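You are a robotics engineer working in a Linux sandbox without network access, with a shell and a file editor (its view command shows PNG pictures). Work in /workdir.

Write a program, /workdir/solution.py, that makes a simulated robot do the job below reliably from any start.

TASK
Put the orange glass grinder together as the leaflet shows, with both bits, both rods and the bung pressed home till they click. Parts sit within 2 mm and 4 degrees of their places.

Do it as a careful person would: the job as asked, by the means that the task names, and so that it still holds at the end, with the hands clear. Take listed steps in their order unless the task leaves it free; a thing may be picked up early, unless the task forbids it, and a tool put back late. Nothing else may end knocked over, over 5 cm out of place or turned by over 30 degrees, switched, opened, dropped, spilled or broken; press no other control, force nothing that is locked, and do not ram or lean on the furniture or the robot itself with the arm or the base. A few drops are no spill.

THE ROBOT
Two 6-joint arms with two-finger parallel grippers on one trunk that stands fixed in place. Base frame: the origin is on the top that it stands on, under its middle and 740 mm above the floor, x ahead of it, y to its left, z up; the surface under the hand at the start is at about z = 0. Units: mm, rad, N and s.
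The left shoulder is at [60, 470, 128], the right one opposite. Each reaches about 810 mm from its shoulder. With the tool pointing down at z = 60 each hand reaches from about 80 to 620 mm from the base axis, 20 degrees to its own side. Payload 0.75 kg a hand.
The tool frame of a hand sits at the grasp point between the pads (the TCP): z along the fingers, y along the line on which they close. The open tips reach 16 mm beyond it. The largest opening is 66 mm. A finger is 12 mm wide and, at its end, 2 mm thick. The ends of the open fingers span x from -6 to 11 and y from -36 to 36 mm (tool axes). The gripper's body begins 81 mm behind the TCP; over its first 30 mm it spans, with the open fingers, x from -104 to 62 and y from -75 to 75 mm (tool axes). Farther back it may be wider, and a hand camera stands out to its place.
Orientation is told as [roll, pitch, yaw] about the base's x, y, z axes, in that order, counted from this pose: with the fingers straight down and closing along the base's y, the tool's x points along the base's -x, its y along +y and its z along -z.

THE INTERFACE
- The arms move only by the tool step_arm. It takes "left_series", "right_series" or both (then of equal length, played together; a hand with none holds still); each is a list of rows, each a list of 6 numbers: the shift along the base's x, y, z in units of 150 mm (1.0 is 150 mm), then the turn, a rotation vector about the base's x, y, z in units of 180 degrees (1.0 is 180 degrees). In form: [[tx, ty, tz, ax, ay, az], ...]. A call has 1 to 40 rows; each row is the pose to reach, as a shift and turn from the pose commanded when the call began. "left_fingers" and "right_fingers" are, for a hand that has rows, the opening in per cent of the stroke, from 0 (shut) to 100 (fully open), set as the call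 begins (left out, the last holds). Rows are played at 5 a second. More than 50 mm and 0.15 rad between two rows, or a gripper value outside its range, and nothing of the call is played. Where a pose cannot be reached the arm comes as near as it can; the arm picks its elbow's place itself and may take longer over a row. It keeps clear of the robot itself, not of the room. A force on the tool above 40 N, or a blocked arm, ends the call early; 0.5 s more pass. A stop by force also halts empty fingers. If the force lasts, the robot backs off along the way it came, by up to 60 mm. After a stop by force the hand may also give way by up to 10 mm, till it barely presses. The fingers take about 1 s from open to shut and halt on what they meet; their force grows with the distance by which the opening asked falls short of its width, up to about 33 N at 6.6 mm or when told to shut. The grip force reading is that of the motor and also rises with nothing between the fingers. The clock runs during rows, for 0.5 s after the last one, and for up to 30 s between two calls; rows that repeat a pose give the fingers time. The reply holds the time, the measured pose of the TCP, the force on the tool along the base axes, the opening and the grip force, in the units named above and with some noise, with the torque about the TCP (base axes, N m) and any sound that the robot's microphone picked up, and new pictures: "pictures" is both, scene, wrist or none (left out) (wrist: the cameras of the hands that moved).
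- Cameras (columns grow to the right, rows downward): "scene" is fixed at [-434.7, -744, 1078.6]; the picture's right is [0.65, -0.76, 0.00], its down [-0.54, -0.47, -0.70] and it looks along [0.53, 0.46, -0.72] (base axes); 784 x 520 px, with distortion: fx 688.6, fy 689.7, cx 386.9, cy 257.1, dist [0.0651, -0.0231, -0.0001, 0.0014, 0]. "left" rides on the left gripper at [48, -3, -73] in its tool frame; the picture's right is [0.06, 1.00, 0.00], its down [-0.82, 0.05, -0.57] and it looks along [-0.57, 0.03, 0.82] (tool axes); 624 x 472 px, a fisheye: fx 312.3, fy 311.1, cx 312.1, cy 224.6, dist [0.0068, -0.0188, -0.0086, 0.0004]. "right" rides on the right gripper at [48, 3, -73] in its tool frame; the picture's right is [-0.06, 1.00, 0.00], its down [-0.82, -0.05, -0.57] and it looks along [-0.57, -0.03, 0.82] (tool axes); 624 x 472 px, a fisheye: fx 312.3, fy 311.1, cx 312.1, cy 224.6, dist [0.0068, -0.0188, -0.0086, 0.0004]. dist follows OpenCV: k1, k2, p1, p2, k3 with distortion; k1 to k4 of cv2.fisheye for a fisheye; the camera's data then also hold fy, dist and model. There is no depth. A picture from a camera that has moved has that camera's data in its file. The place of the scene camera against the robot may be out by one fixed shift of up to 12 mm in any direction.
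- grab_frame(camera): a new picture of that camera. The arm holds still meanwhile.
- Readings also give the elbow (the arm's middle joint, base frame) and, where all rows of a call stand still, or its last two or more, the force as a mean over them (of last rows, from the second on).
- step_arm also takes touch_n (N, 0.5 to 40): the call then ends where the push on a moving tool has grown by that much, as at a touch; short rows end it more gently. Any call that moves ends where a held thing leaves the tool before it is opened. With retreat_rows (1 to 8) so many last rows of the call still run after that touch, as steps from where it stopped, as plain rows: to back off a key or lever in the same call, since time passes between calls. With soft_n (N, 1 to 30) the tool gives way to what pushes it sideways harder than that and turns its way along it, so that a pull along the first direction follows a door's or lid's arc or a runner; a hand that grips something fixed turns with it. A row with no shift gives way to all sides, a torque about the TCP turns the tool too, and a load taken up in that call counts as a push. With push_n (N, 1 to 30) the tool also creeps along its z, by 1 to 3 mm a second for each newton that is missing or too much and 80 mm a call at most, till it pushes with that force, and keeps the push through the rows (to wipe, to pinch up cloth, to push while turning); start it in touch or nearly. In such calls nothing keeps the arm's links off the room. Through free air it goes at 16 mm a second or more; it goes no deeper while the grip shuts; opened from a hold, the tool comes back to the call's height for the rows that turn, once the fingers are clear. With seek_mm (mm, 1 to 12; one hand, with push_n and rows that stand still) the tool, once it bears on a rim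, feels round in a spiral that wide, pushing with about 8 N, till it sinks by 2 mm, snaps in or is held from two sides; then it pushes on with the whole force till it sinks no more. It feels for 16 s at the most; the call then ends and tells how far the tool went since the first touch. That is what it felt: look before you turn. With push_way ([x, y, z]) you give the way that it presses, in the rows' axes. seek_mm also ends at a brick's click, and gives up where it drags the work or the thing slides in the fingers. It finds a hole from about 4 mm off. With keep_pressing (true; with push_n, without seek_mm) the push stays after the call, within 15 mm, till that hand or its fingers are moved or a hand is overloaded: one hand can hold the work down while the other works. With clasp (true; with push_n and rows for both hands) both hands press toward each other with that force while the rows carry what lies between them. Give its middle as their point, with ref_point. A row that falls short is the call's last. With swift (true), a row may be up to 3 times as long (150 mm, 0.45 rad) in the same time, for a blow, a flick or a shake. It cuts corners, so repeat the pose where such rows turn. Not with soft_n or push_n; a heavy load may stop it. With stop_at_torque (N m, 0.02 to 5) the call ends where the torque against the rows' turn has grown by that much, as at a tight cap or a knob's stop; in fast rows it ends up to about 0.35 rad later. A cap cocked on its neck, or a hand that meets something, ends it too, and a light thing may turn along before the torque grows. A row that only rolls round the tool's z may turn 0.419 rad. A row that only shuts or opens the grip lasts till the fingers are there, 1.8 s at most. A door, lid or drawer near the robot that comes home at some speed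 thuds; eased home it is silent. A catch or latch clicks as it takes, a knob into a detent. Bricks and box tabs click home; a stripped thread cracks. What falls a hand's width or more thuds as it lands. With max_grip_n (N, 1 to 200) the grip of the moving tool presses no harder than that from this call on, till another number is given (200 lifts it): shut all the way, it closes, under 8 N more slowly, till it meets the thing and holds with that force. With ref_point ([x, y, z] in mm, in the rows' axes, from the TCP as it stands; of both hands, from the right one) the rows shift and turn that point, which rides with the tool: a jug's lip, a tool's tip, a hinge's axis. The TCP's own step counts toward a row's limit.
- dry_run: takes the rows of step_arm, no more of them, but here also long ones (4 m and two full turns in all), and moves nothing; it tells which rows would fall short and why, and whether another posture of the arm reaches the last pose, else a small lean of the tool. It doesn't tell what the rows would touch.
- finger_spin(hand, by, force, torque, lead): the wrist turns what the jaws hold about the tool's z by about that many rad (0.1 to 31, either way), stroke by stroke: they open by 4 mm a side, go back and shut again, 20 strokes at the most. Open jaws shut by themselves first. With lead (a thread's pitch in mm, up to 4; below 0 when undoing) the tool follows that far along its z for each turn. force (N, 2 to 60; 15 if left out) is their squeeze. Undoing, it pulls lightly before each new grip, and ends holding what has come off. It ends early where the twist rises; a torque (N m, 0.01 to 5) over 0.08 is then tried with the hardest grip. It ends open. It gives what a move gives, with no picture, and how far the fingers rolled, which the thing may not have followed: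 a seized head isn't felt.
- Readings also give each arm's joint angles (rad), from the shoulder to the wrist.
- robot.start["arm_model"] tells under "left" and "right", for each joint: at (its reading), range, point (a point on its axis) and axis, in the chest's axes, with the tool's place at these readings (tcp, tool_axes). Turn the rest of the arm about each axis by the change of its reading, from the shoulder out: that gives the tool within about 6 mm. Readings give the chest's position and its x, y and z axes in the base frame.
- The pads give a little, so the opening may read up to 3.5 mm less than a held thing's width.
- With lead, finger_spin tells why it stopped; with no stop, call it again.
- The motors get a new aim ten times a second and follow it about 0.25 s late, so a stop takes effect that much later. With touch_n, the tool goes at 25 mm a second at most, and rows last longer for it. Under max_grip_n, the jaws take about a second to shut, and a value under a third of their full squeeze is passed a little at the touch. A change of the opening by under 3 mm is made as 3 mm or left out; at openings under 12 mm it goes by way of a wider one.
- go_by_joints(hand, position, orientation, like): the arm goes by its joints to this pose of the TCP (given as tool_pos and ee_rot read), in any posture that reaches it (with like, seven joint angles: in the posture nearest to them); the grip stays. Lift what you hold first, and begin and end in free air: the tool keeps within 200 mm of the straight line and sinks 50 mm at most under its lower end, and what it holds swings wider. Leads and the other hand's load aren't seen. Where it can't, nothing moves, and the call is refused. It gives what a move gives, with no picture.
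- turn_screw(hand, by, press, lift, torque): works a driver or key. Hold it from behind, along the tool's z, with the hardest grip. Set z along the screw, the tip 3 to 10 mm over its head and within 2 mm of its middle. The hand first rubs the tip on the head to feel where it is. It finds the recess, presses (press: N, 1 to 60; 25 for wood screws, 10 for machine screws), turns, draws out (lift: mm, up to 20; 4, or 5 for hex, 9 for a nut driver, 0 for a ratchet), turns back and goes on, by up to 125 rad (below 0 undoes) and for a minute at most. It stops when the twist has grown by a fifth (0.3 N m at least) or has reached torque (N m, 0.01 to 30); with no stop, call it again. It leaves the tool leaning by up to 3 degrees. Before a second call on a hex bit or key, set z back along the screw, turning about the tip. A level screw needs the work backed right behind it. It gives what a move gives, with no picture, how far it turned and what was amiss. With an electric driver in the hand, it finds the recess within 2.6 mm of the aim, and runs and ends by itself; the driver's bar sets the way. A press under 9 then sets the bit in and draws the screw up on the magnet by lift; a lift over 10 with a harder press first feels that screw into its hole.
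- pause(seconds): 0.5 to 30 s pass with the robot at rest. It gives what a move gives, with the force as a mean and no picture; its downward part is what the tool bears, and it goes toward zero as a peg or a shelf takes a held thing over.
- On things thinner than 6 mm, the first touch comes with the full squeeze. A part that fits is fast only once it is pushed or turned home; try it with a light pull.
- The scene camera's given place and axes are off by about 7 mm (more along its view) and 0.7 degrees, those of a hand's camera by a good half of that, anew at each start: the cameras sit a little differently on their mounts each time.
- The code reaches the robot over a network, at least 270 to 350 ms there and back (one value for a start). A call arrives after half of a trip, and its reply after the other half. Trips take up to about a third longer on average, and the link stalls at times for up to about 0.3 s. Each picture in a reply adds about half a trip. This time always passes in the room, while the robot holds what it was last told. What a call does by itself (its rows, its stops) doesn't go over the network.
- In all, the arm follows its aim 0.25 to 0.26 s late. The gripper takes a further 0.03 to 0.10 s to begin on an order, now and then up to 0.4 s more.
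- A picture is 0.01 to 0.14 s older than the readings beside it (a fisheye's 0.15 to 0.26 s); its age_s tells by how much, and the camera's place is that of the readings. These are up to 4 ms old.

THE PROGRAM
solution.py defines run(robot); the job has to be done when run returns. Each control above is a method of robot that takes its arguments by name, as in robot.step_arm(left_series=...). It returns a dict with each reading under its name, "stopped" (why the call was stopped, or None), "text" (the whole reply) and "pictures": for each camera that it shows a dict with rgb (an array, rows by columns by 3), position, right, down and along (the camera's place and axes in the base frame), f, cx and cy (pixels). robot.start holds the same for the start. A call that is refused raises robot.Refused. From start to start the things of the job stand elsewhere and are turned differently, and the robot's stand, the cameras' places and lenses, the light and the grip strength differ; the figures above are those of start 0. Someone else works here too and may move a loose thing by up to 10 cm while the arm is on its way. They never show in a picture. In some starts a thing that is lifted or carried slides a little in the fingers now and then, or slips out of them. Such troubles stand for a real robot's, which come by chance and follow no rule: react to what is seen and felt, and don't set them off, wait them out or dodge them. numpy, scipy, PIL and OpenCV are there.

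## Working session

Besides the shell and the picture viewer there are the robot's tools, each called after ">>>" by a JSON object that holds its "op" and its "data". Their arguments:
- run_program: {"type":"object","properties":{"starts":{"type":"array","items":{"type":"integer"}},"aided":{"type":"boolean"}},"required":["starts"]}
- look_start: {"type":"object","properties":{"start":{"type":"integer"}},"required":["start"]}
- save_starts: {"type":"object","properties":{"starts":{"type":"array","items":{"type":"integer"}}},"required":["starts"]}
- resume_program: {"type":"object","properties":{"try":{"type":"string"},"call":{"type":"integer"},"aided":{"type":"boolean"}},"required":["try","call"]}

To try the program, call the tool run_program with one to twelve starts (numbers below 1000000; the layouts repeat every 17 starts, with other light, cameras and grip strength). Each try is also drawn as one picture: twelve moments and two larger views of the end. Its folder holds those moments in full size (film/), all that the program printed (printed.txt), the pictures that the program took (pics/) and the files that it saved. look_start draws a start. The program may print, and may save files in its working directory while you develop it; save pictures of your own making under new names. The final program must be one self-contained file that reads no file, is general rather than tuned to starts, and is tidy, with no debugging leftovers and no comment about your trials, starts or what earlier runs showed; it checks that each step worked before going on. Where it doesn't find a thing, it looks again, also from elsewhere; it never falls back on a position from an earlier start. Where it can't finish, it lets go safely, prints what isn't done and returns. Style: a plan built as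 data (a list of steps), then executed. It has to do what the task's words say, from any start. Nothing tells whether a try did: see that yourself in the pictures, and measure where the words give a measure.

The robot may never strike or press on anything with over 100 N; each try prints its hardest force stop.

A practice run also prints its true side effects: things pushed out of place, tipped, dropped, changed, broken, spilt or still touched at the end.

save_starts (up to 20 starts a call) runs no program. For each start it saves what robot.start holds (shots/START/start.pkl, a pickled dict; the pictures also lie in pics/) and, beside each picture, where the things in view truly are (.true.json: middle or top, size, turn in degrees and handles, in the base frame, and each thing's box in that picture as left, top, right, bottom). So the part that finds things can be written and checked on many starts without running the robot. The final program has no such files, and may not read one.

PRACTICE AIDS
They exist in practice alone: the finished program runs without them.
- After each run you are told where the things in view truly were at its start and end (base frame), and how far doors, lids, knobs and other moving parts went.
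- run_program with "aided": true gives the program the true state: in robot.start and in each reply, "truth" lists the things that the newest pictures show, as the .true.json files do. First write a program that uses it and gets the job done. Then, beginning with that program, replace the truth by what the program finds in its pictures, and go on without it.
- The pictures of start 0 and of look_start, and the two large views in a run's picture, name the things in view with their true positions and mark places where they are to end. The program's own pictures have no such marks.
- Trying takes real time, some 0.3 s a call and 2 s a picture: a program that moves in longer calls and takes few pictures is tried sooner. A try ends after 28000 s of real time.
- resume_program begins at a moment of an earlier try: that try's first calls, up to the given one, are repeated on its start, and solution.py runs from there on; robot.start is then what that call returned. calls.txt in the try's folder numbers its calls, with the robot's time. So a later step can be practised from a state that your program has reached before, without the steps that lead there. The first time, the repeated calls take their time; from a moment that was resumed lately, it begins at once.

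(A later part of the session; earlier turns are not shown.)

```bash
cd /workdir/dev; cat p60_room.py p70_rig.py
```

```text
# ------------------------------------------------------------------ keeping clear of things

def hand_spheres(opening):
    """The gripper as spheres (x, y, z, radius) in tool axes, the roomier the farther from the tips."""
    spheres = []
    for z in (15, 11, 6, 0, -7, -15, -25, -37, -50, -66):
        thick = min(2 + 0.4 * (15 - z), 26)
        far, near = max(-2 - 0.37 * (16 - z), -30), min(8 + 0.19 * (16 - z) + 0.35 * max(0, -25 - z), 28)
        for x in np.linspace(far + thick / 2, near - thick / 2, 3):
            spheres += [(x, side * (opening + thick) / 2, z, thick / 2 + 0.03 * (15 - z)) for side in (1, -1)]
    for x, y, z in itertools.product(np.linspace(-88, 46, 7), np.linspace(-59, 59, 6), (-97, -130)):
        spheres.append((x, y, z, 23))
    return np.array(spheres + [(54, 0, -84, 26), (0, 0, -165, 55)])


def body_spheres(shape):
    """A held thing as spheres that fill the box round it."""
    low, high = shape.bounds
    radius = min(high - low) / 2
    axes = [np.linspace(a + radius, b - radius, int(np.ceil((b - a - 2 * radius) / 14)) + 1) for a, b in zip(low, high)]
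    return np.array([(*p, radius) for p in itertools.product(*axes)])


class Room:
    """What an arm has to keep clear of: the table, the robot itself, and things as (shape, pose) pairs."""

    def __init__(self, belief, hand, things, other_arm=np.zeros((0, 4))):
        self.belief, self.hand, self.balls = belief, hand, other_arm
        self.things = [(shape, inverse(T), *shape.bounds) for shape, T in things + [(FIXED, np.eye(4))]]

    def gaps(self, points, radii):
        """The free room round spheres, up to 40 mm."""
        flat, radii = points.reshape(-1, 3), np.broadcast_to(radii, points.shape[:-1]).ravel()
        gaps = np.minimum(flat[:, 2] - radii, 40)
        for shape, back, low, high in self.things:
            local = apply(back, flat)
            near = np.flatnonzero(np.maximum(low - local, local - high).max(1) < gaps + radii)
            gaps[near] = np.minimum(gaps[near], shape.distance(local[near]) - radii[near])
        for ball in self.balls:
            gaps = np.minimum(gaps, np.linalg.norm(flat - ball[:3], axis=1) - ball[3] - radii)
        return gaps.reshape(points.shape[:-1])

    def clearance(self, q, spheres):
        """The least free room round the arm and these spheres on its tool, for each row of joint angles."""
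        elbow, wrist, T = self.belief.links_at(self.hand, q)
        forearm = wrist[:, None] + np.linspace(0, 1, 5)[:, None] * (elbow - wrist)[:, None]
        points = spheres[:, :3] @ T[:, :3, :3].transpose(0, 2, 1) + T[:, None, :3, 3]
        return self.gaps(np.concatenate([points, forearm], 1), np.r_[spheres[:, 3], [55] * 5]).min(1)

    @staticmethod
    def detours(start, goal):
        """Corners for a way from start to goal: first the plain ones, then ones drawn at random."""
        up, rng = np.array([0, -1, 0, 0, 1, 0.0]), np.random.default_rng(0)
        for a, b in sorted(itertools.product((0, 0.08, 0.16, 0.3, 0.5), repeat=2), key=sum):
            yield [start + a * up, goal + b * up]
        for (reach, height, lean), a in itertools.product(((300, 300, 0), (200, 300, 0), (420, 330, 15), (200, 380, 5)), (0, 0.1)):
            yield [start + a * up, *[np.r_[q[0], over(0, reach, height, lean)[1:5], q[5]] for q in (start, goal)], goal + a * up]
        for _ in range(250):
            high = over(0, rng.uniform(200, 450), rng.uniform(230, 380), rng.uniform(0, 25))
            high[0] = start[0] + rng.random() * (goal[0] - start[0]) + rng.normal(0, 0.35)
            a, b = rng.choice((0, 0.08, 0.16, 0.3), 2)
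            yield [start + a * up, np.r_[high[:5], start[5]], np.r_[high[:5], goal[5]], goal + b * up]

    def route(self, start, goal, spheres):
        """A path of joint angles that keeps clear of things, or None."""
        ends = self.clearance(np.array([start, goal]), spheres)
        low, high = np.minimum(LOW + 0.12, np.minimum(start, goal)), np.maximum(HIGH - 0.12, np.maximum(start, goal))
        best = (-np.inf, None)
        for count, detour in enumerate(self.detours(start, goal)):
            corners = [start, *np.clip(detour, low, high), goal]
            path = np.vstack([[start]] + [np.linspace(a, b, int(np.linalg.norm((b - a) * MM_PER_RAD) / 14) + 2)[1:]
                                          for a, b in zip(corners, corners[1:]) if np.any(a != b)])
            gone = np.r_[0, np.cumsum(np.linalg.norm(np.diff(path, axis=0) * MM_PER_RAD, axis=1))]
            wanted = np.minimum(35, np.minimum(ends[0] - 1 + 0.2 * gone, ends[1] - 1 + 0.2 * (gone[-1] - gone)))
            clearance = self.clearance(path, spheres)
            spare = np.min(clearance - wanted)
            if spare > best[0] and clearance.min() > min(*ends, 12) - 4:
                best = (spare, path)
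            if best[0] >= -0.1 * max(0, count - 30):
                break
        return best[1]


def strain(q):
    """How ill postures suit the arm; infinite where it cannot take them."""
    margin = np.minimum(q - LOW, HIGH - q)
    cost = 8 * np.maximum(0, 0.45 - margin[..., 2]) ** 2 + 6 * np.maximum(0, 0.7 - margin[..., 4]) ** 2
    cost += 0.1 * q[..., 3] ** 2 + 0.02 * q[..., 5] ** 2 + 0.5 * np.maximum(0, 0.5 - margin[..., 5])
    return np.where((margin > [0.1, 0.1, 0.2, 0.6, 0.08, 0.15]).all(-1) & (q[..., 4] > 0.25), cost, np.inf)


def paced(path, pace=42):
    """Rows along a path, so many mm apart, eased in and out."""
    steps = np.abs(np.diff(path, axis=0))
    steps = np.maximum(np.linalg.norm(steps * MM_PER_RAD, axis=1), steps[:, 3:].max(1) * 330)
    gone = np.r_[0, np.cumsum(steps + 1e-9)]
    speeds = np.ones(int(gone[-1] / pace) + 3)
    speeds[0], speeds[-2:] = 0.5, (0.6, 0.25)
    marks = np.cumsum(speeds) / speeds.sum() * gone[-1]
    return np.stack([np.interp(marks, gone, column) for column in path.T], 1)

# ------------------------------------------------------------------ moving and looking

PARKED = over(0, 230, 320)
LOOKOUTS = [(40, 200, 0), (55, 400, 0), (95, 200, 0), (10, 400, 0), (35, 350, 20), (-15, 200, 0), (75, 330, 0)]  # waist, reach, lean


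class Trouble(Exception):
    """Something went otherwise than meant."""


def raised(T, height):
    return frame(EZ * height) @ T


class Rig:
    """The arms and their cameras, with all that is believed about the table."""

    def __init__(self, robot):
        self.robot, self.arms = robot, {hand: Arm(robot, hand) for hand in HANDS}
        self.belief = Belief(self.arms.values())
        self.table, self.widths, self.pictures = {hand: [] for hand in HANDS}, {}, {}
        for hand, arm in self.arms.items():
            mount = camera_mount([Picture(robot.start["pictures"][hand])], arm.side, arm.opening)
            self.belief.place(hand + " camera", mount, hand, spread(0.3, 0.3, 0.3, 0.2, 0.2, 0.2))

    def held(self, hand):
        return next((name for name in self.belief.things() if self.belief.parent[name] == hand), None)

    def holder(self, name):
        parent = self.belief.parent.get(name)
        return parent if parent in HANDS else None

    def room(self, hand, but=(), extra=(), alone=False):
        """What the hand has to keep clear of; if alone, the other arm counts as parked."""
        other = HANDS[hand == "left"]
        elbow, wrist, T = self.belief.links_at(other, PARKED if alone else self.arms[other].joints)
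        balls = [(*p, 55) for p in np.linspace(elbow, wrist, 5)] + [(*apply(T, (-20, 0, -125)), 115), (*apply(T, (0, 0, -35)), 62)]
        things = [(KINDS[name].shape, self.belief.where(name)) for name in self.belief.things()
                  if name not in but and name != self.held(hand)]
        return Room(self.belief, hand, things + list(extra), np.array(balls))

    def spheres(self, hand, opening=0):
        """The hand and what it holds, as spheres in the tool's axes."""
        spheres, name = hand_spheres(max(opening, self.arms[hand].opening)), self.held(hand)
        if name:
            body = body_spheres(KINDS[name].shape)
            spheres = np.vstack([spheres, np.c_[apply(self.belief.where(name, hand), body[:, :3]), body[:, 3]]])
        return spheres

    def follow(self, hand, path, **options):
        """Moves along the path of joint angles. Tells whether a touch that was asked for ended the move."""
        stopped = self.arms[hand].follow(path, **options)
        self.belief.track(self.arms[hand])
        if stopped and not ("touch_n" in options and "asked" in stopped):
            raise Trouble(stopped)
        return bool(stopped)

    def stay(self, hand, rows, step=0, **options):
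        """Holds the aim, after a small step if one is given, while the fingers or the robot's own pressing do their work."""
        arm = self.arms[hand]
        stopped = arm.send([arm.aim + step] * rows, **options)
        self.belief.track(arm)
        return stopped

    def go(self, hand, goal, opening=None):
        """Travels through free air to these joint angles."""
        if np.abs(goal - self.arms[hand].joints).max() > 0.04:
            self.arms[hand].regain_aim()
            path = self.room(hand).route(self.arms[hand].joints, goal, self.spheres(hand, opening or 0))
            if path is None:
                raise Trouble(f"the {hand} arm has no free way")
            self.follow(hand, paced(path, 30 if self.held(hand) else 42), opening=opening)
        elif opening is not None:
            self.stay(hand, 4, opening=opening)

    def slide(self, hand, tool, pace=8.0, **options):
        """Moves the true tool straight to a pose, at so many mm a row."""
        start = self.belief.where(hand)
        d = offset(start, tool)
        rows = int(max(np.linalg.norm(d[:3]), 100 * np.linalg.norm(d[3:])) / pace) + 1
        shares = np.r_[np.arange(1, rows) / (rows - 0.6), 1]
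        path = self.belief.joints_for(hand, np.array([nudge(start, share * d) for share in shares]))
        if np.any((path < LOW) | (path > HIGH)) or np.abs(np.diff(np.vstack([self.arms[hand].joints, path]), axis=0)).max() > 0.4:
            raise Trouble(f"the {hand} arm can't go straight there")
        return self.follow(hand, path, **options)

    def miss(self, name, pose):
        """How far the frame is from a pose: sideways and upward in mm, and turned in degrees."""
        T = self.belief.where(name)
        return np.linalg.norm((T - pose)[:2, 3]), (T - pose)[2, 3], np.linalg.norm(offset(T, pose)[3:]) / DEG

    def bring(self, hand, name, pose, within, pace=6.0):
        """Takes the hand, or what it holds, straight to a pose and then sideways in small steps till it is there."""
        b, arm, fine = self.belief, self.arms[hand], [0, 4, 5]  # the joints that stick least
        for _ in range(3):
            sideways, height, turned = self.miss(name, pose)
            if sideways < 2 + within and abs(height) < 2 + within and turned < 0.6 + 0.5 * within:
                break
            self.slide(hand, pose @ b.where(hand, name), pace)
        lever = KINDS[name].size.max() / 2 if name in KINDS and KINDS[name].repeats else 10
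        for _ in range(6):
            T = b.where(name)
            weights = np.zeros((3, 6))
            weights[:2, :3], weights[2, 3:] = T[:2, :3], lever * T[2, :3]
            error = weights @ offset(T, pose)
            if np.linalg.norm(error) < within:
                break
            step = np.zeros(6)
            step[fine] = np.linalg.lstsq((weights @ riding(b.where(name, hand)) @ jacobian(arm.joints))[:, fine], error, rcond=0.01)[0]
            self.stay(hand, 2, step=np.clip(0.8 * step, -0.008, 0.008))

    def view(self, hand):
        """A new picture, with its colours set right by those of the table."""
        data = self.robot.grab_frame(camera=hand)["pictures"][hand]
        if len(self.table[hand]) < 4:
            rgb = np.asarray(data["rgb"], float).reshape(-1, 3)[::7]
            self.table[hand].append(rgb[(rgb[:, 1] > 1.2 * rgb[:, 0] + 3) & (rgb[:, 2] > 1.15 * rgb[:, 0])])
        picture = Picture(data, COLOURS["table"][:3] / np.median(np.vstack(self.table[hand]), 0))
        opening = self.widths[hand] if self.held(hand) else self.arms[hand].opening
        mask_fingers(picture, self.belief.pose[hand + " camera"], opening)
        self.pictures[hand] = picture
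        return View(self.belief, hand, picture)

    def look(self, hand, wanted=()):
        """Takes a picture and learns from the wanted things and from the large ones near by."""
        view = self.view(hand)
        marks = [name for name in ("base", "grid", "pan", "stand") if name in self.belief.things() and name not in wanted]
        view.seen = [name for name in marks + list(wanted) if view.follow(name, 0.01 if name in wanted else 0.3)]
        return view

    def survey(self, wanted):
        """Looks over the table from ever more places till the wanted things are found anew."""
        missing = [name for name in KINDS if name in wanted]
        self.park()
        for waist, reach, lean in LOOKOUTS:
            for hand, arm in self.arms.items():
                self.go(hand, over(-arm.side * waist, reach, 320, lean), None if self.held(hand) else 66)
                view = self.look(hand)
                missing = [name for name in missing if not view.find(name)]
                if reach > 250:
                    self.go(hand, PARKED)
                if not missing:
                    break
            if not missing:
                break
        self.park()
        return missing

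    def park(self, but=None):
        for hand in HANDS:
            if hand != but:
                self.go(hand, PARKED)

    def viewpoint(self, hand, name, distance, near, used):
        """Joint angles with a free view of the thing, near to some and from another side than those used."""
        b, room = self.belief, self.room(hand)
        spot, mount = apply(b.where(name), KINDS[name].middle), b.pose[hand + " camera"]
        aimed = inverse(frame(apply(mount, distance * np.array([0, -0.27, 0.96]))))
        tools = np.array([frame(spot, turn(EZ * heading * DEG) @ turn(-EY * lean * DEG) @ DOWN) @ aimed
                          for heading, lean in itertools.product(range(0, 360, 15), (0, 15, 30, 45))])
        q, eyes = b.joints_for(hand, tools), (tools @ mount)[:, :3, 3]
        cost = strain(q) + 0.3 * np.abs(q - near).sum(1) + np.abs(tools[:, 2, 2] + 0.96)
        cost += np.where(room.clearance(q, self.spheres(hand, 66)) > 25, 0, np.inf)
        between = eyes[:, None] + np.linspace(0, 0.9, 16)[:, None] * (spot - eyes)[:, None]
        cost += 0.5 * np.maximum(0, 8 - self.room(hand, [n for n in b.things() if n == name or b.rides(n, name)]).gaps(between, 0).min(1))
        for other in used:
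            cost += 3 * np.exp(-np.sum((q - other) ** 2, 1))
        return q[cost.argmin()] if np.isfinite(cost.min()) else None

    def vantage(self, hand, name, tool):
        """Joint angles that put the tool as near that pose as gives a fair view of the thing past what the hand holds."""
        b, held, rated = self.belief, self.held(hand), []
        shifts = np.array(list(itertools.product(range(-120, 121, 30), range(-120, 121, 30), (0, 40))))
        tools = np.array([frame(shift) @ tool for shift in shifts])
        q = b.joints_for(hand, tools)
        costs = np.linalg.norm(shifts, axis=1) / 200 + 0.2 * strain(q)
        costs += np.where(self.room(hand).clearance(q, self.spheres(hand)) > np.where(shifts.any(1), 15, -np.inf), 0, np.inf)
        for i in np.argsort(costs):
            if rated and costs[i] >= min(rated)[0]:
                break
            back = inverse(tools[i] @ b.pose[hand + " camera"])
            load = [(KINDS[held].shape, b.where(held, hand + " camera"))]
            share = Patch(self.pictures[hand], KINDS[name].shape, back @ b.where(name), load).rate()[2]
            rated.append((costs[i] + 3 * max(0, 0.4 - share), i))
        return q[min(rated)[1]]

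    def locate(self, hand, name, near):
        """Takes a close look at the thing; if it is no longer there, looks for it from elsewhere."""
        used, size = [], KINDS[name].size.max()
        for attempt, distance in enumerate((150, 190, 280, 170, 230)):
            if attempt == 3 and self.survey([name]):
                raise Trouble("can't find it")
            q = self.viewpoint(hand, name, distance + 0.6 * size, near, used)
            if q is None:
                continue
            used.append(q)
            self.go(hand, q, None if self.held(hand) else 66)
            loose, before = self.belief.parent[name] is None and size < 100, self.belief.where(name)
            view = self.look(hand, [] if loose else [name])
            if name in view.seen or view.find(name):
                if distance < 200 and np.linalg.norm((self.belief.where(name) - before)[:3, 3]) < 40:
                    return
                used = []
        if used:
            raise Trouble("can't get a close look at it")
```

```bash
cd /workdir/dev; cat p75_grips.py p80_job.py
```

```text
# ------------------------------------------------------------------ choosing how to take hold

class Grips:
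    """The ways to hold a thing, as tool poses in its axes: one row for each way, one column for
    each turn of the thing that leaves it looking the same."""

    def __init__(self, kind, width, spots, headings, best_tilt=0, force=200):
        self.width, self.force, self.opening = width, force, min(width + 15, 66)
        self.turns = np.array([frame(rotation=turn(EZ * a)) for a in np.linspace(0, 2 * np.pi, kind.repeats or 24, endpoint=False)])
        ways = list(itertools.product(spots, headings, np.arange(-60, 61, 7.5)))
        self.tools = np.array([self.turns @ frame(spot[:3], turn(EZ * heading * DEG) @ turn(EY * tilt * DEG) @ DOWN) @ inverse(PAD)
                               for spot, heading, tilt in ways])
        self.cost = np.array([spot[3] + 0.8 * ((tilt - best_tilt) / 45) ** 2 + 0.02 * bool(best_tilt) * max(0, tilt + 8) for spot, _, tilt in ways])

    def fits(self, opening):
        """Whether the fingers stand as wide as they do with the thing between them."""
        return max(self.width - 5, 0.4 * self.width) < opening < self.width + 2.5


# Spots are x, y, z and how much worse they hold than the best one. A tilt below zero shows the camera a thing's side.
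GRIPS = {
    "pan": Grips(KINDS["pan"], 2.75, [(0, 66.5, 14, 0), (0, -66.5, 14, 0)], (0, 180)),
    "grid": Grips(KINDS["grid"], 3.2, [(61.2, 0, 14, 0), (-61.2, 0, 14, 0)], (90, 270)),
    "bung": Grips(KINDS["bung"], 22, [(0, 0, 14, 0)], (0,), -10, force=18),
    "sponge": Grips(KINDS["sponge"], 26, [(0, 0, 36, 0)], (90,), force=6),
    "large bit": Grips(KINDS["large bit"], 19, [(0, 0, 13, 0), (0, 0, 16, 0.2)], (0,), -10),
    "small bit": Grips(KINDS["small bit"], 14, [(0, 0, 7.5, 0), (0, 0, 9.5, 0.2)], (0,), -10),
    "first rod": Grips(ROD, 10, [(0, 0, 33, 0), (0, 0, 48, 0.3), (0, 0, 64, 0.6)], (0,), -20),
    "shield": Grips(KINDS["shield"], 5, [(0, 0, 93, 0), (25, 0, 93, 0.3), (-25, 0, 93, 0.3)], (0,)),
}
GRIPS["second rod"] = GRIPS["first rod"]


def grip_costs(rig, hand, name, pose, tools, rise):
    """For each of these ways to hold the thing at that pose and to rise from there: its cost and its best turn."""
    b, tools = rig.belief, pose @ tools
    low, high = b.joints_for(hand, tools), b.joints_for(hand, raised(tools, rise))
    cost = np.maximum(strain(low), strain(high)) + np.where(np.abs(high - low).max(-1) < 1.0, 0, np.inf)
    able = np.isfinite(cost) & (tools[..., 2, 2] < -0.4)
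    cost[~able] = np.inf
    if able.any():
        spheres, room = hand_spheres(GRIPS[name].opening), rig.room(hand, [name], [(KINDS[name].shape, pose)], alone=True)
        tips = spheres[:, 2] > -10
        near, far = room.clearance(low[able], spheres[tips]), room.clearance(low[able], spheres[~tips])
        for share in (0.15, 0.5):
            between = low[able] + share * (high - low)[able]
            near, far = np.minimum(near, room.clearance(between, spheres[tips])), np.minimum(far, room.clearance(between, spheres[~tips]))
        cost[able] += np.where((near > -1) & (far > -1), 0.1 * np.maximum(0, 3 - near) ** 2 + 0.04 * np.maximum(0, 5 - far) ** 2, np.inf)
        cost[able] += 3 * np.maximum(0, 0.5 - np.minimum(near, far))
    return cost.min(1), cost.argmin(1)


# A hand holds a thing with that grip and takes it to a stopover on the table or, if there is none, to its seat;
# there it has that spin about its own axis.
Carry = collections.namedtuple("Carry", "cost hand grip spin stopover")


def best_carry(rig, name, start, goal, rise, stopover=False):
    """The best carry from one pose to another; with no start, that of the hand which holds the thing now."""
    grips, carries = GRIPS[name], []
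    for hand in [rig.holder(name)] if start is None else HANDS:
        if start is None:
            tools, costs, first = (grips.turns @ rig.belief.where(hand, name))[None], 0, [0]
        else:
            costs, first = grip_costs(rig, hand, name, start, grips.tools, rise)
            able = np.isfinite(costs)
            tools, costs, first = grips.tools[able], (costs + grips.cost)[able], first[able]
        if len(tools):
            more, last = grip_costs(rig, hand, name, goal, tools, rise)
            way = np.argmin(costs + more)
            grip = tools[way, first[way]]
            carries.append(Carry((costs + more)[way], hand, grip, tools[way, last[way]] @ inverse(grip), goal if stopover else None))
    return min(carries, key=lambda carry: carry.cost, default=Carry(np.inf, *[None] * 4))


def stopovers(rig, name):
    """Poses in which the thing could be set down on free spots of the table."""
    kind, chosen = KINDS[name], []
    spots = np.array(list(itertools.product(range(80, 461, 20), range(-400, 401, 20), [10.0])))
    free = np.min([shape.distance(apply(back, spots)) for shape, back, *_ in rig.room("left", [name]).things], 0)
    free -= np.linalg.norm(kind.size[:2]) / 2
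    for i in np.argsort(np.hypot(spots[:, 0] - 200, spots[:, 1]) - 3 * np.minimum(free, 70)):
        if free[i] > 20 and len(chosen) < 5 and all(np.linalg.norm(spots[i] - spot) > 110 for spot in chosen):
            chosen.append(spots[i])
    overturned = rig.belief.where(name)[2, 2] < -0.5
    for spot, yaw in itertools.product(chosen, np.arange(0, 360 / kind.repeats, 30) if kind.repeats else np.arange(0, 360, 45 if overturned else 360)):
        yield frame(spot * (1, 1, 0), turn(EZ * yaw * DEG)) @ (resting(kind.shape, EX, 90) if overturned else np.eye(4))


def plan_carry(rig, name, seat, rise, regrip=False):
    """How to get the thing to its seat: with one grip if that goes well, or else by way of the table."""
    start = None if rig.holder(name) else rig.belief.where(name)
    best = best_carry(rig, name, start, seat, rise)
    best = best._replace(cost=np.inf) if regrip else best
    for pose in stopovers(rig, name) if best.cost > 3.5 else ():
        first = best_carry(rig, name, start, pose, rise, True)
        if first.cost + 1.5 < best.cost:
            first = first._replace(cost=first.cost + 1.5 + min(20, best_carry(rig, name, pose, seat, rise).cost))
            best = min(best, first, key=lambda carry: carry.cost)
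    if np.isinf(best.cost):
        raise Trouble("no way to take hold of it")
    return best


# ------------------------------------------------------------------ the job

# A part goes onto another thing at a seat. It comes straight down and is lined up at the heights `halts`
# above the seat. A light push takes it to within `short` of the seat; if it clicks, it is then pressed home.
Step = collections.namedtuple("Step", "part onto seat halts short clicks")
PLAN = [
    Step("pan", "base", (0, -15, TOP), (80, 61, 28), 3, False),
    Step("grid", "pan", (0, 0, LEDGE), (60, 42, 13), 3, False),
    Step("bung", "grid", (36, -40, PLATE - 7), (45, 26, 15), 5, True),
    Step("sponge", "grid", (0, 37.5, 3.6 - LEDGE), (65, 42, 28), 3, False),
    Step("large bit", "base", (*SHAFT, TOP + 22), (70, 52, 40), 13, True),
    Step("small bit", "base", (*SHAFT, TOP + 44.3), (48, 30, 18), 5, True),
    Step("first rod", "base", (SOCKET_X, SOCKET_Y, TOP - 14), (52, 33, 21), 9, True),
    Step("second rod", "base", (-SOCKET_X, SOCKET_Y, TOP - 14), (52, 33, 21), 9, True),
    Step("shield", "base", (0, SOCKET_Y, TOP + 10), (85, 69, 58), 4, False),
]
ATTEMPTS = 7
DOWNWARD = [0, 0, -1]


def seat_of(rig, step):
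    return rig.belief.where(step.onto) @ frame(step.seat)


def pick_up(rig, name, carry, rise):
    """Comes down on the thing by sight, takes hold and lifts it."""
    b, hand, grips = rig.belief, carry.hand, GRIPS[name]
    rig.go(hand, b.joints_for(hand, raised(b.where(name) @ carry.grip, max(rise, 55))), grips.opening + 10)
    for height, within in ((45, 2.0), (22, 1.0), (0, 0.8)):
        rig.bring(hand, hand, raised(b.where(name) @ carry.grip, height), within, 6)
        if name not in rig.look(hand, [name]).seen:
            raise Trouble("lost sight of it on the way down")
        if height == 45:
            rig.stay(hand, 2, opening=grips.opening)
    rig.bring(hand, hand, b.where(name) @ carry.grip, 0.7, 4)
    rig.stay(hand, 8, opening=0, max_grip_n=grips.force)
    if not grips.fits(rig.arms[hand].opening):
        rig.stay(hand, 6, opening=grips.opening)
        raise Trouble("the fingers missed it")
    b.hang(name, hand)
    rig.widths[hand], pad = grips.width, carry.grip @ PAD
    b.loosen(name, spread(0.3, 2, 0.3, 2, 0.7, 3), pad)
    pinch = np.diag(1 / np.square([np.inf, 0.15, np.inf, 0.4 * DEG, np.inf, 0.4 * DEG]))
    b.observe(name, hand, inverse(carry.grip), riding(pad).T @ pinch @ riding(pad))
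    rig.slide(hand, raised(b.where(hand), rise), 6)
    b.loosen(hand, b.BEND)
    check_hold(rig, hand, name, [])


def check_hold(rig, hand, name, marks):
    """Looks at the held thing and the marks, and tells which marks were seen."""
    b = rig.belief
    if not GRIPS[name].fits(rig.arms[hand].opening):
        raise Trouble("it slipped out of the fingers")
    b.loosen(name, spread(0.15, 0.05, 0.15, 0.1, 0.2, 0.1), b.where(hand, name) @ PAD)
    seen = rig.look(hand, marks + [name]).seen
    if name not in seen: print("   not seen in the hand")  #D
    return [mark for mark in marks if mark in seen]


def fetch(rig, step):
    """Takes a close look at the part and picks it up with the hand that suits best."""
    b, name = rig.belief, step.part
    carry = plan_carry(rig, name, seat_of(rig, step), step.halts[0])
    for _ in range(3):
        hand = carry.hand
        rig.park(but=hand)
        rig.locate(hand, name, b.joints_for(hand, b.where(name) @ carry.grip))
        carry = plan_carry(rig, name, seat_of(rig, step), step.halts[0])
        print(name, carry.hand, round(carry.cost, 2), "tilt", round(np.degrees(angle_between(carry.grip[:3, 2], -EZ))), "at", (carry.grip @ PAD)[:3, 3].round(), carry.stopover is not None)  #D
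        if carry.hand == hand:
            break
    rig.park(but=carry.hand)
    pick_up(rig, name, carry, step.halts[0])


def line_up(rig, hand, name, goal, halts, marks):
    """Brings the held thing down over its goal, halt by halt, checking by sight."""
    b = rig.belief

    def over_goal():
        return raised(goal(), halts[0]) @ b.where(hand, name)

    for mark in marks:
        rig.go(hand, rig.vantage(hand, mark, over_goal()))
        if not check_hold(rig, hand, name, [mark]):
            print("   mark not seen")  #D
            rig.locate(hand, "base", rig.arms[hand].joints)
    rig.go(hand, b.joints_for(hand, over_goal()))
    for height in halts:
        within = 2.0 if height == halts[0] else 0.55 if height == halts[-1] else 0.9
        for _ in range(3):
            rig.bring(hand, name, raised(goal(), height), within, 6)
            seen = check_hold(rig, hand, name, marks)
            sideways, _, turned = rig.miss(name, raised(goal(), height))
            if height == halts[-1]: print('   halt', height, seen, np.round(rig.miss(name, raised(goal(), height)), 2))  #D
            if sideways < 0.3 + within and turned < 0.8 + within:
                break


def let_go(rig, hand, name, parent):
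    """Opens the fingers and lifts them clear."""
    b = rig.belief
    rig.stay(hand, 6, opening=GRIPS[name].opening)
    b.hang(name, parent)
    b.loosen(name, spread(0.7, 0.7, 1, 1, 1, 1))
    b.loosen(hand, b.BEND)
    rig.slide(hand, raised(b.where(hand), 45), 8)


def set_down(rig, name, carry):
    """Stands the held thing on the table."""
    pose = carry.stopover @ carry.spin
    line_up(rig, carry.hand, name, lambda: pose, (40, 12), [])
    rig.stay(carry.hand, 14, push_n=3, push_way=DOWNWARD)
    let_go(rig, carry.hand, name, None)


def off_seat(rig, step):
    """How far the part is from its seat, in whichever of its like turns is nearest: sideways, upward, turned."""
    T, repeats = inverse(seat_of(rig, step)) @ rig.belief.where(step.part), KINDS[step.part].repeats
    turned = min(np.linalg.norm(offset(T, spin)[3:]) for spin in GRIPS[step.part].turns) if repeats else angle_between(T[:3, 2], EZ)
    return np.hypot(*T[:2, 3]), T[2, 3], turned / DEG


def put_in(rig, step, carry):
    """Takes the held part to its seat, feels for the way in, presses it home if it clicks, and lets go."""
    b, hand, name, arm = rig.belief, carry.hand, step.part, rig.arms[carry.hand]

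    def press(rows, force, **options):
        stopped = rig.stay(hand, rows, push_n=force, push_way=DOWNWARD, **options)
        felt = np.round(off_seat(rig, step), 1)  #D
        if arm.clicks == clicks:
            b.loosen(hand, b.BEND)
            check_hold(rig, hand, name, [step.onto])
        sideways, height, turned = off_seat(rig, step)
        print("   press", force, *options, felt, np.round(off_seat(rig, step), 1), arm.force, arm.clicks - clicks, (stopped or "")[30:70])  #D
        if arm.clicks == clicks and (sideways > 5 or turned > 8 or height < -5):
            raise Trouble("it went askew")
        return height

    line_up(rig, hand, name, lambda: seat_of(rig, step) @ carry.spin, step.halts, [step.onto])
    clicks = arm.clicks
    height = press(12 + step.halts[-1] // 4, 5, soft_n=2)
    for _ in range(2):
        if height > step.short and arm.clicks == clicks:
            height = press(3, 10, seek_mm=3)
    for force in (14, 21, 29) if step.clicks and height <= step.short + 3 else ():
        if arm.clicks == clicks:
            press(12, force, soft_n=3)
    rig.stay(hand, 8, push_n=1, push_way=DOWNWARD)
    if arm.clicks == clicks if step.clicks else height > step.short:
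        raise Trouble("it didn't go in")
    let_go(rig, hand, name, step.onto)


def sits(rig, step, hand):
    """Whether the part is seen on its seat: from where the hand is, or else from a better place."""
    b, name = rig.belief, step.part
    for again in (False, True):
        if again:
            b.loosen(name, spread(1, 1, 1, 1.5, 1.5, 1.5))
            q = rig.viewpoint(hand, name, 130 + 0.7 * KINDS[name].size.max(), rig.arms[hand].joints, [rig.arms[hand].joints])
            rig.go(hand, rig.arms[hand].joints if q is None else q, 66)
        seen = name in rig.look(hand, [step.onto, name]).seen
        sideways, height, turned = off_seat(rig, step)
        print("   after", seen, np.round(off_seat(rig, step), 2))  #D
        if seen and max(sideways, abs(height), turned / 2) < (3.5 if step.clicks else 2):
            return True
    return False


def back_off(rig):
    """After trouble: notes what has fallen out of the fingers, and lifts the hands clear."""
    b = rig.belief
    for hand in HANDS:
        name = rig.held(hand)
        if name and not GRIPS[name].fits(rig.arms[hand].opening):
            T = level(b.where(name), np.eye(4))
            b.place(name, T, None, lying(T, 30, 30))
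        for _ in range(4):
            if rig.room(hand).clearance(rig.arms[hand].joints[None], rig.spheres(hand))[0] < 15:
                rig.slide(hand, raised(b.where(hand), 30), 6)


def do_step(rig, step):
    """Gets one part to its seat, and tries anew where something goes wrong."""
    failures = 0
    for _ in range(ATTEMPTS):
        try:
            back_off(rig)
            if not rig.holder(step.part):
                fetch(rig, step)
                failures = 0
            carry = plan_carry(rig, step.part, seat_of(rig, step), step.halts[0], regrip=failures > 1)
            failures += 1
            if carry.stopover is not None:
                set_down(rig, step.part, carry)
            else:
                put_in(rig, step, carry)
                if sits(rig, step, carry.hand):
                    return True
                raise Trouble("it doesn't sit right")
        except Trouble as trouble:
            print(f"{step.part}: {trouble}")
    return False


def run(robot):
    rig = Rig(robot)
    rig.survey(set(KINDS) - set(ON_STAND))
    for step in PLAN:
        if not do_step(rig, step):
            print("not done:", step.part)
            break
    else:
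        rig.park()
```

```bash
cd /workdir/dev; cat p30_hand.py p40_arm.py p50_belief.py
```

```text
# ------------------------------------------------------------------ the hand as its camera sees it

PAD = frame((2.5, 0, 11))  # the spot between the pads that takes hold of a thing, in the tool
# Corners of a finger in tool axes, y counted from the pad: tip (two), back, far edge, knuckle, root.
TIP_NEAR, TIP_FAR, BACK, FAR = (8.04, 0.24, 17.05), (-2.0, -0.2, 15.86), (15.86, 20.33, -25), (-25.55, 6.46, -48)
KNUCKLE = [(17.5, 26, -35), (28, 24, -48), (25.5, 27, -55), (17, 30, -73), (10, 30, -90), (-35, 6, -85), (-29, 7, -56)]


def finger_points(corners, side, opening):
    return (np.array(corners, float) + [0, opening / 2, 0]) * [1, side, 1]


def finger_shape(opening):
    shape = Shape(1.0)
    for side in (1, -1):
        for a, b, start, end, n, inward in ((TIP_NEAR, TIP_FAR, 0.2, 0.8, 5, side * EY), (TIP_NEAR, BACK, 0.08, 0.8, 30, -EX),
                                            (TIP_FAR, FAR, 0.04, 0.85, 40, side * EY)):
            a, b = finger_points([a, b], side, opening)
            shape.edge(a + np.outer(np.linspace(start, end, n), b - a), unit(b - a), 1.0, inward)
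    return shape


def camera_mount(pictures, side, opening):
    """Where the camera truly sits on the tool, from where its pictures show the fingers."""
    axes = [[0.06 * side, -0.8167, -0.574], [0.9982, 0.049 * side, 0.0344 * side], [0, -0.575, 0.8181]]
    drawn = frame((47.6, -3 * side, -73.1), Rotation.from_matrix(axes).as_matrix())
    fits = [Fit(picture, finger_shape(opening), inverse(drawn), spread(3, 3, 5, 0.25, 0.25, 0.25), seed=seed)
            for picture in pictures for seed in range(3)]
    return inverse(max(fits, key=lambda fit: fit.score).pose)


def mask_fingers(picture, mount, opening):
    """Takes the fingers and the gripper's body out of the picture's clear area."""
    covered = np.zeros_like(picture.clear)
    for side in (1, -1):
        corners = finger_points([FAR, TIP_FAR, TIP_NEAR, BACK] + KNUCKLE + [FAR], side, opening)
        path = np.concatenate([np.linspace(a, b, 8) for a, b in zip(corners, corners[1:])])
        cv2.fillPoly(covered, [np.rint(picture.project(apply(inverse(mount), path))).astype(np.int32)], 1)
    covered[425:] = 1
    picture.clear[cv2.dilate(covered, cv2.getStructuringElement(cv2.MORPH_ELLIPSE, (7, 7))) > 0] = 0



# ------------------------------------------------------------------ the arms

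UPPER_ARM, FOREARM, HAND = np.array([59.55, 0, 300.0]), 300.0, 199.75
TOOL_AXES = np.array([[0, 0, 1], [0, 1, 0], [-1, 0, 0.0]])
LOW = np.array([-3.05, -1.81, -1.33, -3.05, 0.0, -3.05])
HIGH = np.array([3.05, 1.22, 1.53, 3.05, 2.19, 3.05])
MM_PER_RAD = np.array([450, 500, 400, 200, 200, 100.0])
DOWN = np.diag([-1.0, 1, -1])


def about(axis, angles):
    """Rotation matrices about the x, y or z axis (0, 1, 2) for an array of angles."""
    R = np.zeros(np.shape(angles) + (3, 3))
    i, j = (axis + 1) % 3, (axis + 2) % 3
    R[..., axis, axis] = 1
    R[..., i, i] = R[..., j, j] = np.cos(angles)
    R[..., j, i] = np.sin(angles)
    R[..., i, j] = -np.sin(angles)
    return R


def links(q):
    """Elbow, wrist and tool frame, counted from the shoulder, for one or many sets of joint angles."""
    upper = about(2, q[..., 0]) @ about(1, q[..., 1])
    lower = upper @ about(1, q[..., 2])
    hand = lower @ about(0, q[..., 3]) @ about(1, q[..., 4]) @ about(0, q[..., 5])
    elbow = upper @ UPPER_ARM
    wrist = elbow + FOREARM * lower[..., 0]
    T = np.zeros(q.shape[:-1] + (4, 4))
    T[..., :3, :3], T[..., :3, 3], T[..., 3, 3] = hand @ TOOL_AXES, wrist + HAND * hand[..., 0], 1
    return elbow, wrist, T


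def forward(q):
    return links(q)[2]


def backward(T):
    """Joint angles for tool frames counted from the shoulder; out of reach, the arm is stretched."""
    wrist = T[..., :3, 3] - HAND * T[..., :3, 2]
    far, upper = np.linalg.norm(wrist, axis=-1), np.linalg.norm(UPPER_ARM)
    rise = np.arcsin(wrist[..., 2] / far)
    at_shoulder = np.arccos(np.clip((upper ** 2 + far ** 2 - FOREARM ** 2) / (2 * upper * far), -1, 1))
    at_wrist = np.arccos(np.clip((FOREARM ** 2 + far ** 2 - upper ** 2) / (2 * FOREARM * far), -1, 1))
    waist = np.arctan2(wrist[..., 1], wrist[..., 0])
    shoulder = np.arctan2(UPPER_ARM[2], UPPER_ARM[0]) - rise - at_shoulder
    R = about(1, rise - at_wrist) @ about(2, -waist) @ T[..., :3, :3] @ TOOL_AXES.T
    return np.stack([waist, shoulder, at_wrist - rise - shoulder, np.arctan2(R[..., 1, 0], -R[..., 2, 0]),
                     np.arccos(np.clip(R[..., 0, 0], -1, 1)), np.arctan2(R[..., 0, 1], R[..., 0, 2])], -1)


def jacobian(q):
    """The nudge of the tool for a turn of each joint."""
    T = inverse(forward(q)) @ forward(q + 1e-6 * np.eye(6))
    return np.c_[T[:, :3, 3], T[:, 2, 1], T[:, 0, 2], T[:, 1, 0]].T / 1e-6


def over(waist, reach, height, lean=0):
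    """Joint angles with the tool at that reach and height, leaning outward by so many degrees."""
    return backward(frame(rotation=turn(EZ * waist * DEG)) @ frame((reach, 0, height - 128), turn(-EY * lean * DEG) @ DOWN))


def dead_band(q):
    """How far each joint sags from its aim, and by how much more the aim must lead it before it turns."""
    reach = np.hypot(*links(q)[1][:2])
    return np.array([0, 0.053 * reach, 6.5, 0, 0, 0]) * 1e-3, np.array([3, 6 + 0.032 * reach, 3, 3.5, 4.5, 3.5]) * 1e-3


class Arm:
    """One arm in its own joint angles: where they are and what they are told."""

    WORTH_TURNING_BACK = np.array([1, 5, 3, 2, 2, 2]) * 1e-3

    def __init__(self, robot, name):
        self.robot, self.name = robot, name
        self.side = 1 if name == "left" else -1
        self.shoulder = frame(np.add(robot.start["arm_model"][name]["point"][1], robot.start["chest position"]))
        self.bias, self.clicks = np.zeros(6), 0
        self.read(robot.start)
        self.lose_aim()

    def read(self, reply):
        self.reply = reply
        rotation = Rotation.from_euler("xyz", reply[self.name + "_ee_rot"]).as_matrix() @ DOWN
        self.joints = backward(inverse(self.shoulder) @ frame(reply[self.name + "_tool_pos"], rotation))
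        self.opening = reply[self.name + "_grip_width"]
        self.force = np.array(reply[self.name + "_force"])
        self.clicks += bool(re.search("heard:.*(snap|click)", reply.get("text", "")))

    def lose_aim(self):
        """After the robot has moved the aim by itself, it can only be guessed."""
        self.aim, self.aim_known = self.joints - dead_band(self.joints)[0] + self.bias, False

    def regain_aim(self):
        """In free air: sets the aim outright to where the arm stands."""
        if not self.aim_known:
            self.bias = np.zeros(6)
            self.lose_aim()
            T = self.shoulder @ forward(self.aim)
            try:
                self.read(self.robot.go_by_joints(hand=self.name, position=T[:3, 3].tolist(), like=list(self.reply[self.name + "_joint angles"]),
                                                  orientation=Rotation.from_matrix(T[:3, :3] @ DOWN).as_euler("xyz").tolist()))
                self.aim_known = True
            except self.robot.Refused:
                pass

    def lead(self, path):
        """Aims that take the joints along the path in spite of their friction, and which way each is driven last."""
        aims, anchor, aim, driven = [], self.joints, self.aim, np.zeros(6)
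        for q in path:
            sag, play = dead_band(q)
            way = np.sign(q - anchor)
            back = way * (aim - anchor + sag - self.bias) < 0
            moved = np.abs(q - anchor) > np.where(back, self.WORTH_TURNING_BACK, 0.0007)
            aim = np.where(moved, q - sag + self.bias + way * play, aim)
            anchor, driven = np.where(moved, q, anchor), np.where(moved, way, driven)
            aims.append(aim)
        return np.array(aims), driven

    def send(self, aims, opening=None, **options):
        """Plays the aims, with rows put in where they lie too far apart; tells why it stopped early."""
        rows = [self.aim]
        for aim in aims:
            d = offset(forward(rows[-1]), forward(aim))
            n = int(max(np.linalg.norm(d[:3]) / 46, np.linalg.norm(d[3:]) / 0.14)) + 1
            rows += list(np.linspace(rows[-1], aim, n + 1)[1:])
        rows = np.array(rows[1:])
        if opening is not None:
            options[self.name + "_fingers"] = float(np.clip(opening / 0.66, 0, 100))
        while len(rows):
            start, T = forward(self.aim), forward(rows[:40])
            turns = Rotation.from_matrix(T[:, :3, :3] @ start[:3, :3].T).as_rotvec()
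            n = int(np.argmax(np.r_[np.linalg.norm(turns, axis=1), 4] > 2.9))
            series = np.c_[(T[:, :3, 3] - start[:3, 3]) / 150, turns / np.pi][:n]
            self.read(self.robot.step_arm(**{self.name + "_series": series.tolist()}, **options))
            self.aim, rows = rows[n - 1], rows[n:]
            astray = np.abs(self.aim - self.joints).max() > 0.16
            if self.reply["stopped"] or astray or "push_n" in options:
                self.lose_aim()
                return self.reply["stopped"] or (None if "push_n" in options else "the arm fell short of its way")
        return None

    def follow(self, path, **options):
        """Moves through free air along the path of joint angles, and learns from where the joints come to rest."""
        before = self.joints
        aims, driven = self.lead(path)
        stopped = self.send(np.vstack([aims, aims[-1], aims[-1]]), **options)
        if not stopped:
            sag, play = dead_band(self.joints)
            miss = self.aim - self.joints + sag - driven * play - self.bias
            turned = (driven != 0) & (np.abs(self.joints - before) > 0.004)
            stuck = (driven != 0) & (miss * driven > 0)
            self.bias += np.where(turned | stuck, [0.4, 0.8, 0.6, 0.4, 0.4, 0.4] * miss, 0)
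        return stopped


# ------------------------------------------------------------------ where things are

class Belief:
    """A tree of frames with one joint covariance (a Kalman filter): arms, cameras and things.

    An arm's true tool is its foot, then its joints with their fixed errors, then a small bend
    that changes with posture.
    """

    BEND = spread(0.8, 0.8, 0.8, 0.2, 0.2, 0.2)

    def __init__(self, arms):
        self.pose, self.parent, self.slot, self.P = {}, {}, {}, np.zeros((0, 0))
        self.errors, self.joints = {}, {}
        for arm in arms:
            self.errors[arm.name + " joints"], self.joints[arm.name + " joints"] = np.zeros(6), arm.joints
            self.place(arm.name + " foot", arm.shoulder, None, spread(2, 2, 2, 0.4, 0.4, 0.4))
            self.place(arm.name + " joints", np.eye(4), arm.name + " foot", np.diag(np.square(np.array([1.2, 0.7, 0.7, 3, 1.8, 2]) * DEG)))
            self.place(arm.name, np.eye(4), arm.name + " joints", self.BEND)

    def place(self, name, pose, parent, covariance):
        """Puts a frame at a pose on its parent and forgets what was known of it."""
        if name not in self.slot:
            self.slot[name] = slice(len(self.P), len(self.P) + 6)
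            self.P = np.pad(self.P, (0, 6))
        s = self.slot[name]
        self.pose[name], self.parent[name] = pose, parent
        self.P[s], self.P[:, s] = 0, 0
        self.P[s, s] = covariance

    def things(self):
        return [name for name in KINDS if name in self.pose]

    def rides(self, name, on):
        parent = self.parent[name]
        return parent is not None and (parent == on or self.rides(parent, on))

    def loosen(self, name, covariance, axes=None):
        """Allows for an unseen move; the covariance is in the axes of that pose in the frame."""
        A = np.eye(6) if axes is None else riding(inverse(axes))
        self.P[self.slot[name], self.slot[name]] += A @ covariance @ A.T

    def track(self, arm):
        """Takes over the arm's joint readings."""
        key, s = arm.name + " joints", self.slot[arm.name]
        keep = np.exp(-np.linalg.norm(arm.joints - self.joints[key]) / 1.5)
        self.joints[key] = arm.joints
        self.pose[arm.name] = nudge(np.eye(4), keep * offset(np.eye(4), self.pose[arm.name]))
        self.P[s] *= keep
        self.P[:, s] *= keep
        self.P[s, s] += (1.01 - keep ** 2) * self.BEND

    def chain(self, name):
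        if name is None:
            return np.eye(4), np.zeros((6, len(self.P)))
        T, J = self.chain(self.parent[name])
        step, own = self.pose[name], np.eye(6)
        if name in self.errors:
            q = self.joints[name] + self.errors[name]
            step, own = forward(q), jacobian(q)
        J = riding(step) @ J
        J[:, self.slot[name]] += own
        return T @ step, J

    def relation(self, name, seen_from):
        (A, JA), (B, JB) = self.chain(seen_from), self.chain(name)
        T = inverse(A) @ B
        return T, JB - riding(T) @ JA

    def where(self, name, seen_from=None):
        return self.relation(name, seen_from)[0]

    def doubt(self, name, seen_from=None):
        H = self.relation(name, seen_from)[1]
        return H @ self.P @ H.T

    def hang(self, name, parent):
        """From now on the frame rides on another parent."""
        T, H = self.relation(name, parent)
        F = np.eye(len(self.P))
        F[self.slot[name]] = H
        self.pose[name], self.parent[name], self.P = T, parent, F @ self.P @ F.T

    def observe(self, name, seen_from, pose, info, pull=np.zeros(6), blur=np.zeros((6, 6))):
        """Takes in a measured pose with its normal equations; blur is an error that they leave out."""
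        done = np.zeros(len(self.P))
        for _ in range(2):
            T, H = self.relation(name, seen_from)
            gain = self.P @ H.T @ np.linalg.inv(np.eye(6) + info @ (H @ self.P @ H.T + blur))
            change = gain @ (info @ (offset(T, pose) + H @ done) + pull) - done
            done += change
            for key, s in self.slot.items():
                if key in self.errors:
                    self.errors[key] = self.errors[key] + change[s]
                else:
                    self.pose[key] = nudge(self.pose[key], change[s])
        self.P -= gain @ info @ H @ self.P
        self.P = (self.P + self.P.T) / 2

    def surprise(self, name, seen_from, pose, info, pull, blur):
        """Chi-square of such a measurement against what is believed."""
        T, H = self.relation(name, seen_from)
        noise = np.linalg.inv(info + np.linalg.inv(spread(50, 50, 50, 60, 60, 60)))
        miss = offset(T, pose) + noise @ pull
        return float(miss @ np.linalg.solve(H @ self.P @ H.T + blur + noise, miss))

    def joints_for(self, hand, tools):
        """The joint readings that put the true tool at these poses."""
        return backward(inverse(self.pose[hand + " foot"]) @ tools @ inverse(self.pose[hand])) - self.errors[hand + " joints"]

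    def links_at(self, hand, q):
        """The true elbow, wrist and tool for joint readings."""
        foot = self.pose[hand + " foot"]
        elbow, wrist, T = links(q + self.errors[hand + " joints"])
        return apply(foot, elbow), apply(foot, wrist), foot @ T @ self.pose[hand]
```

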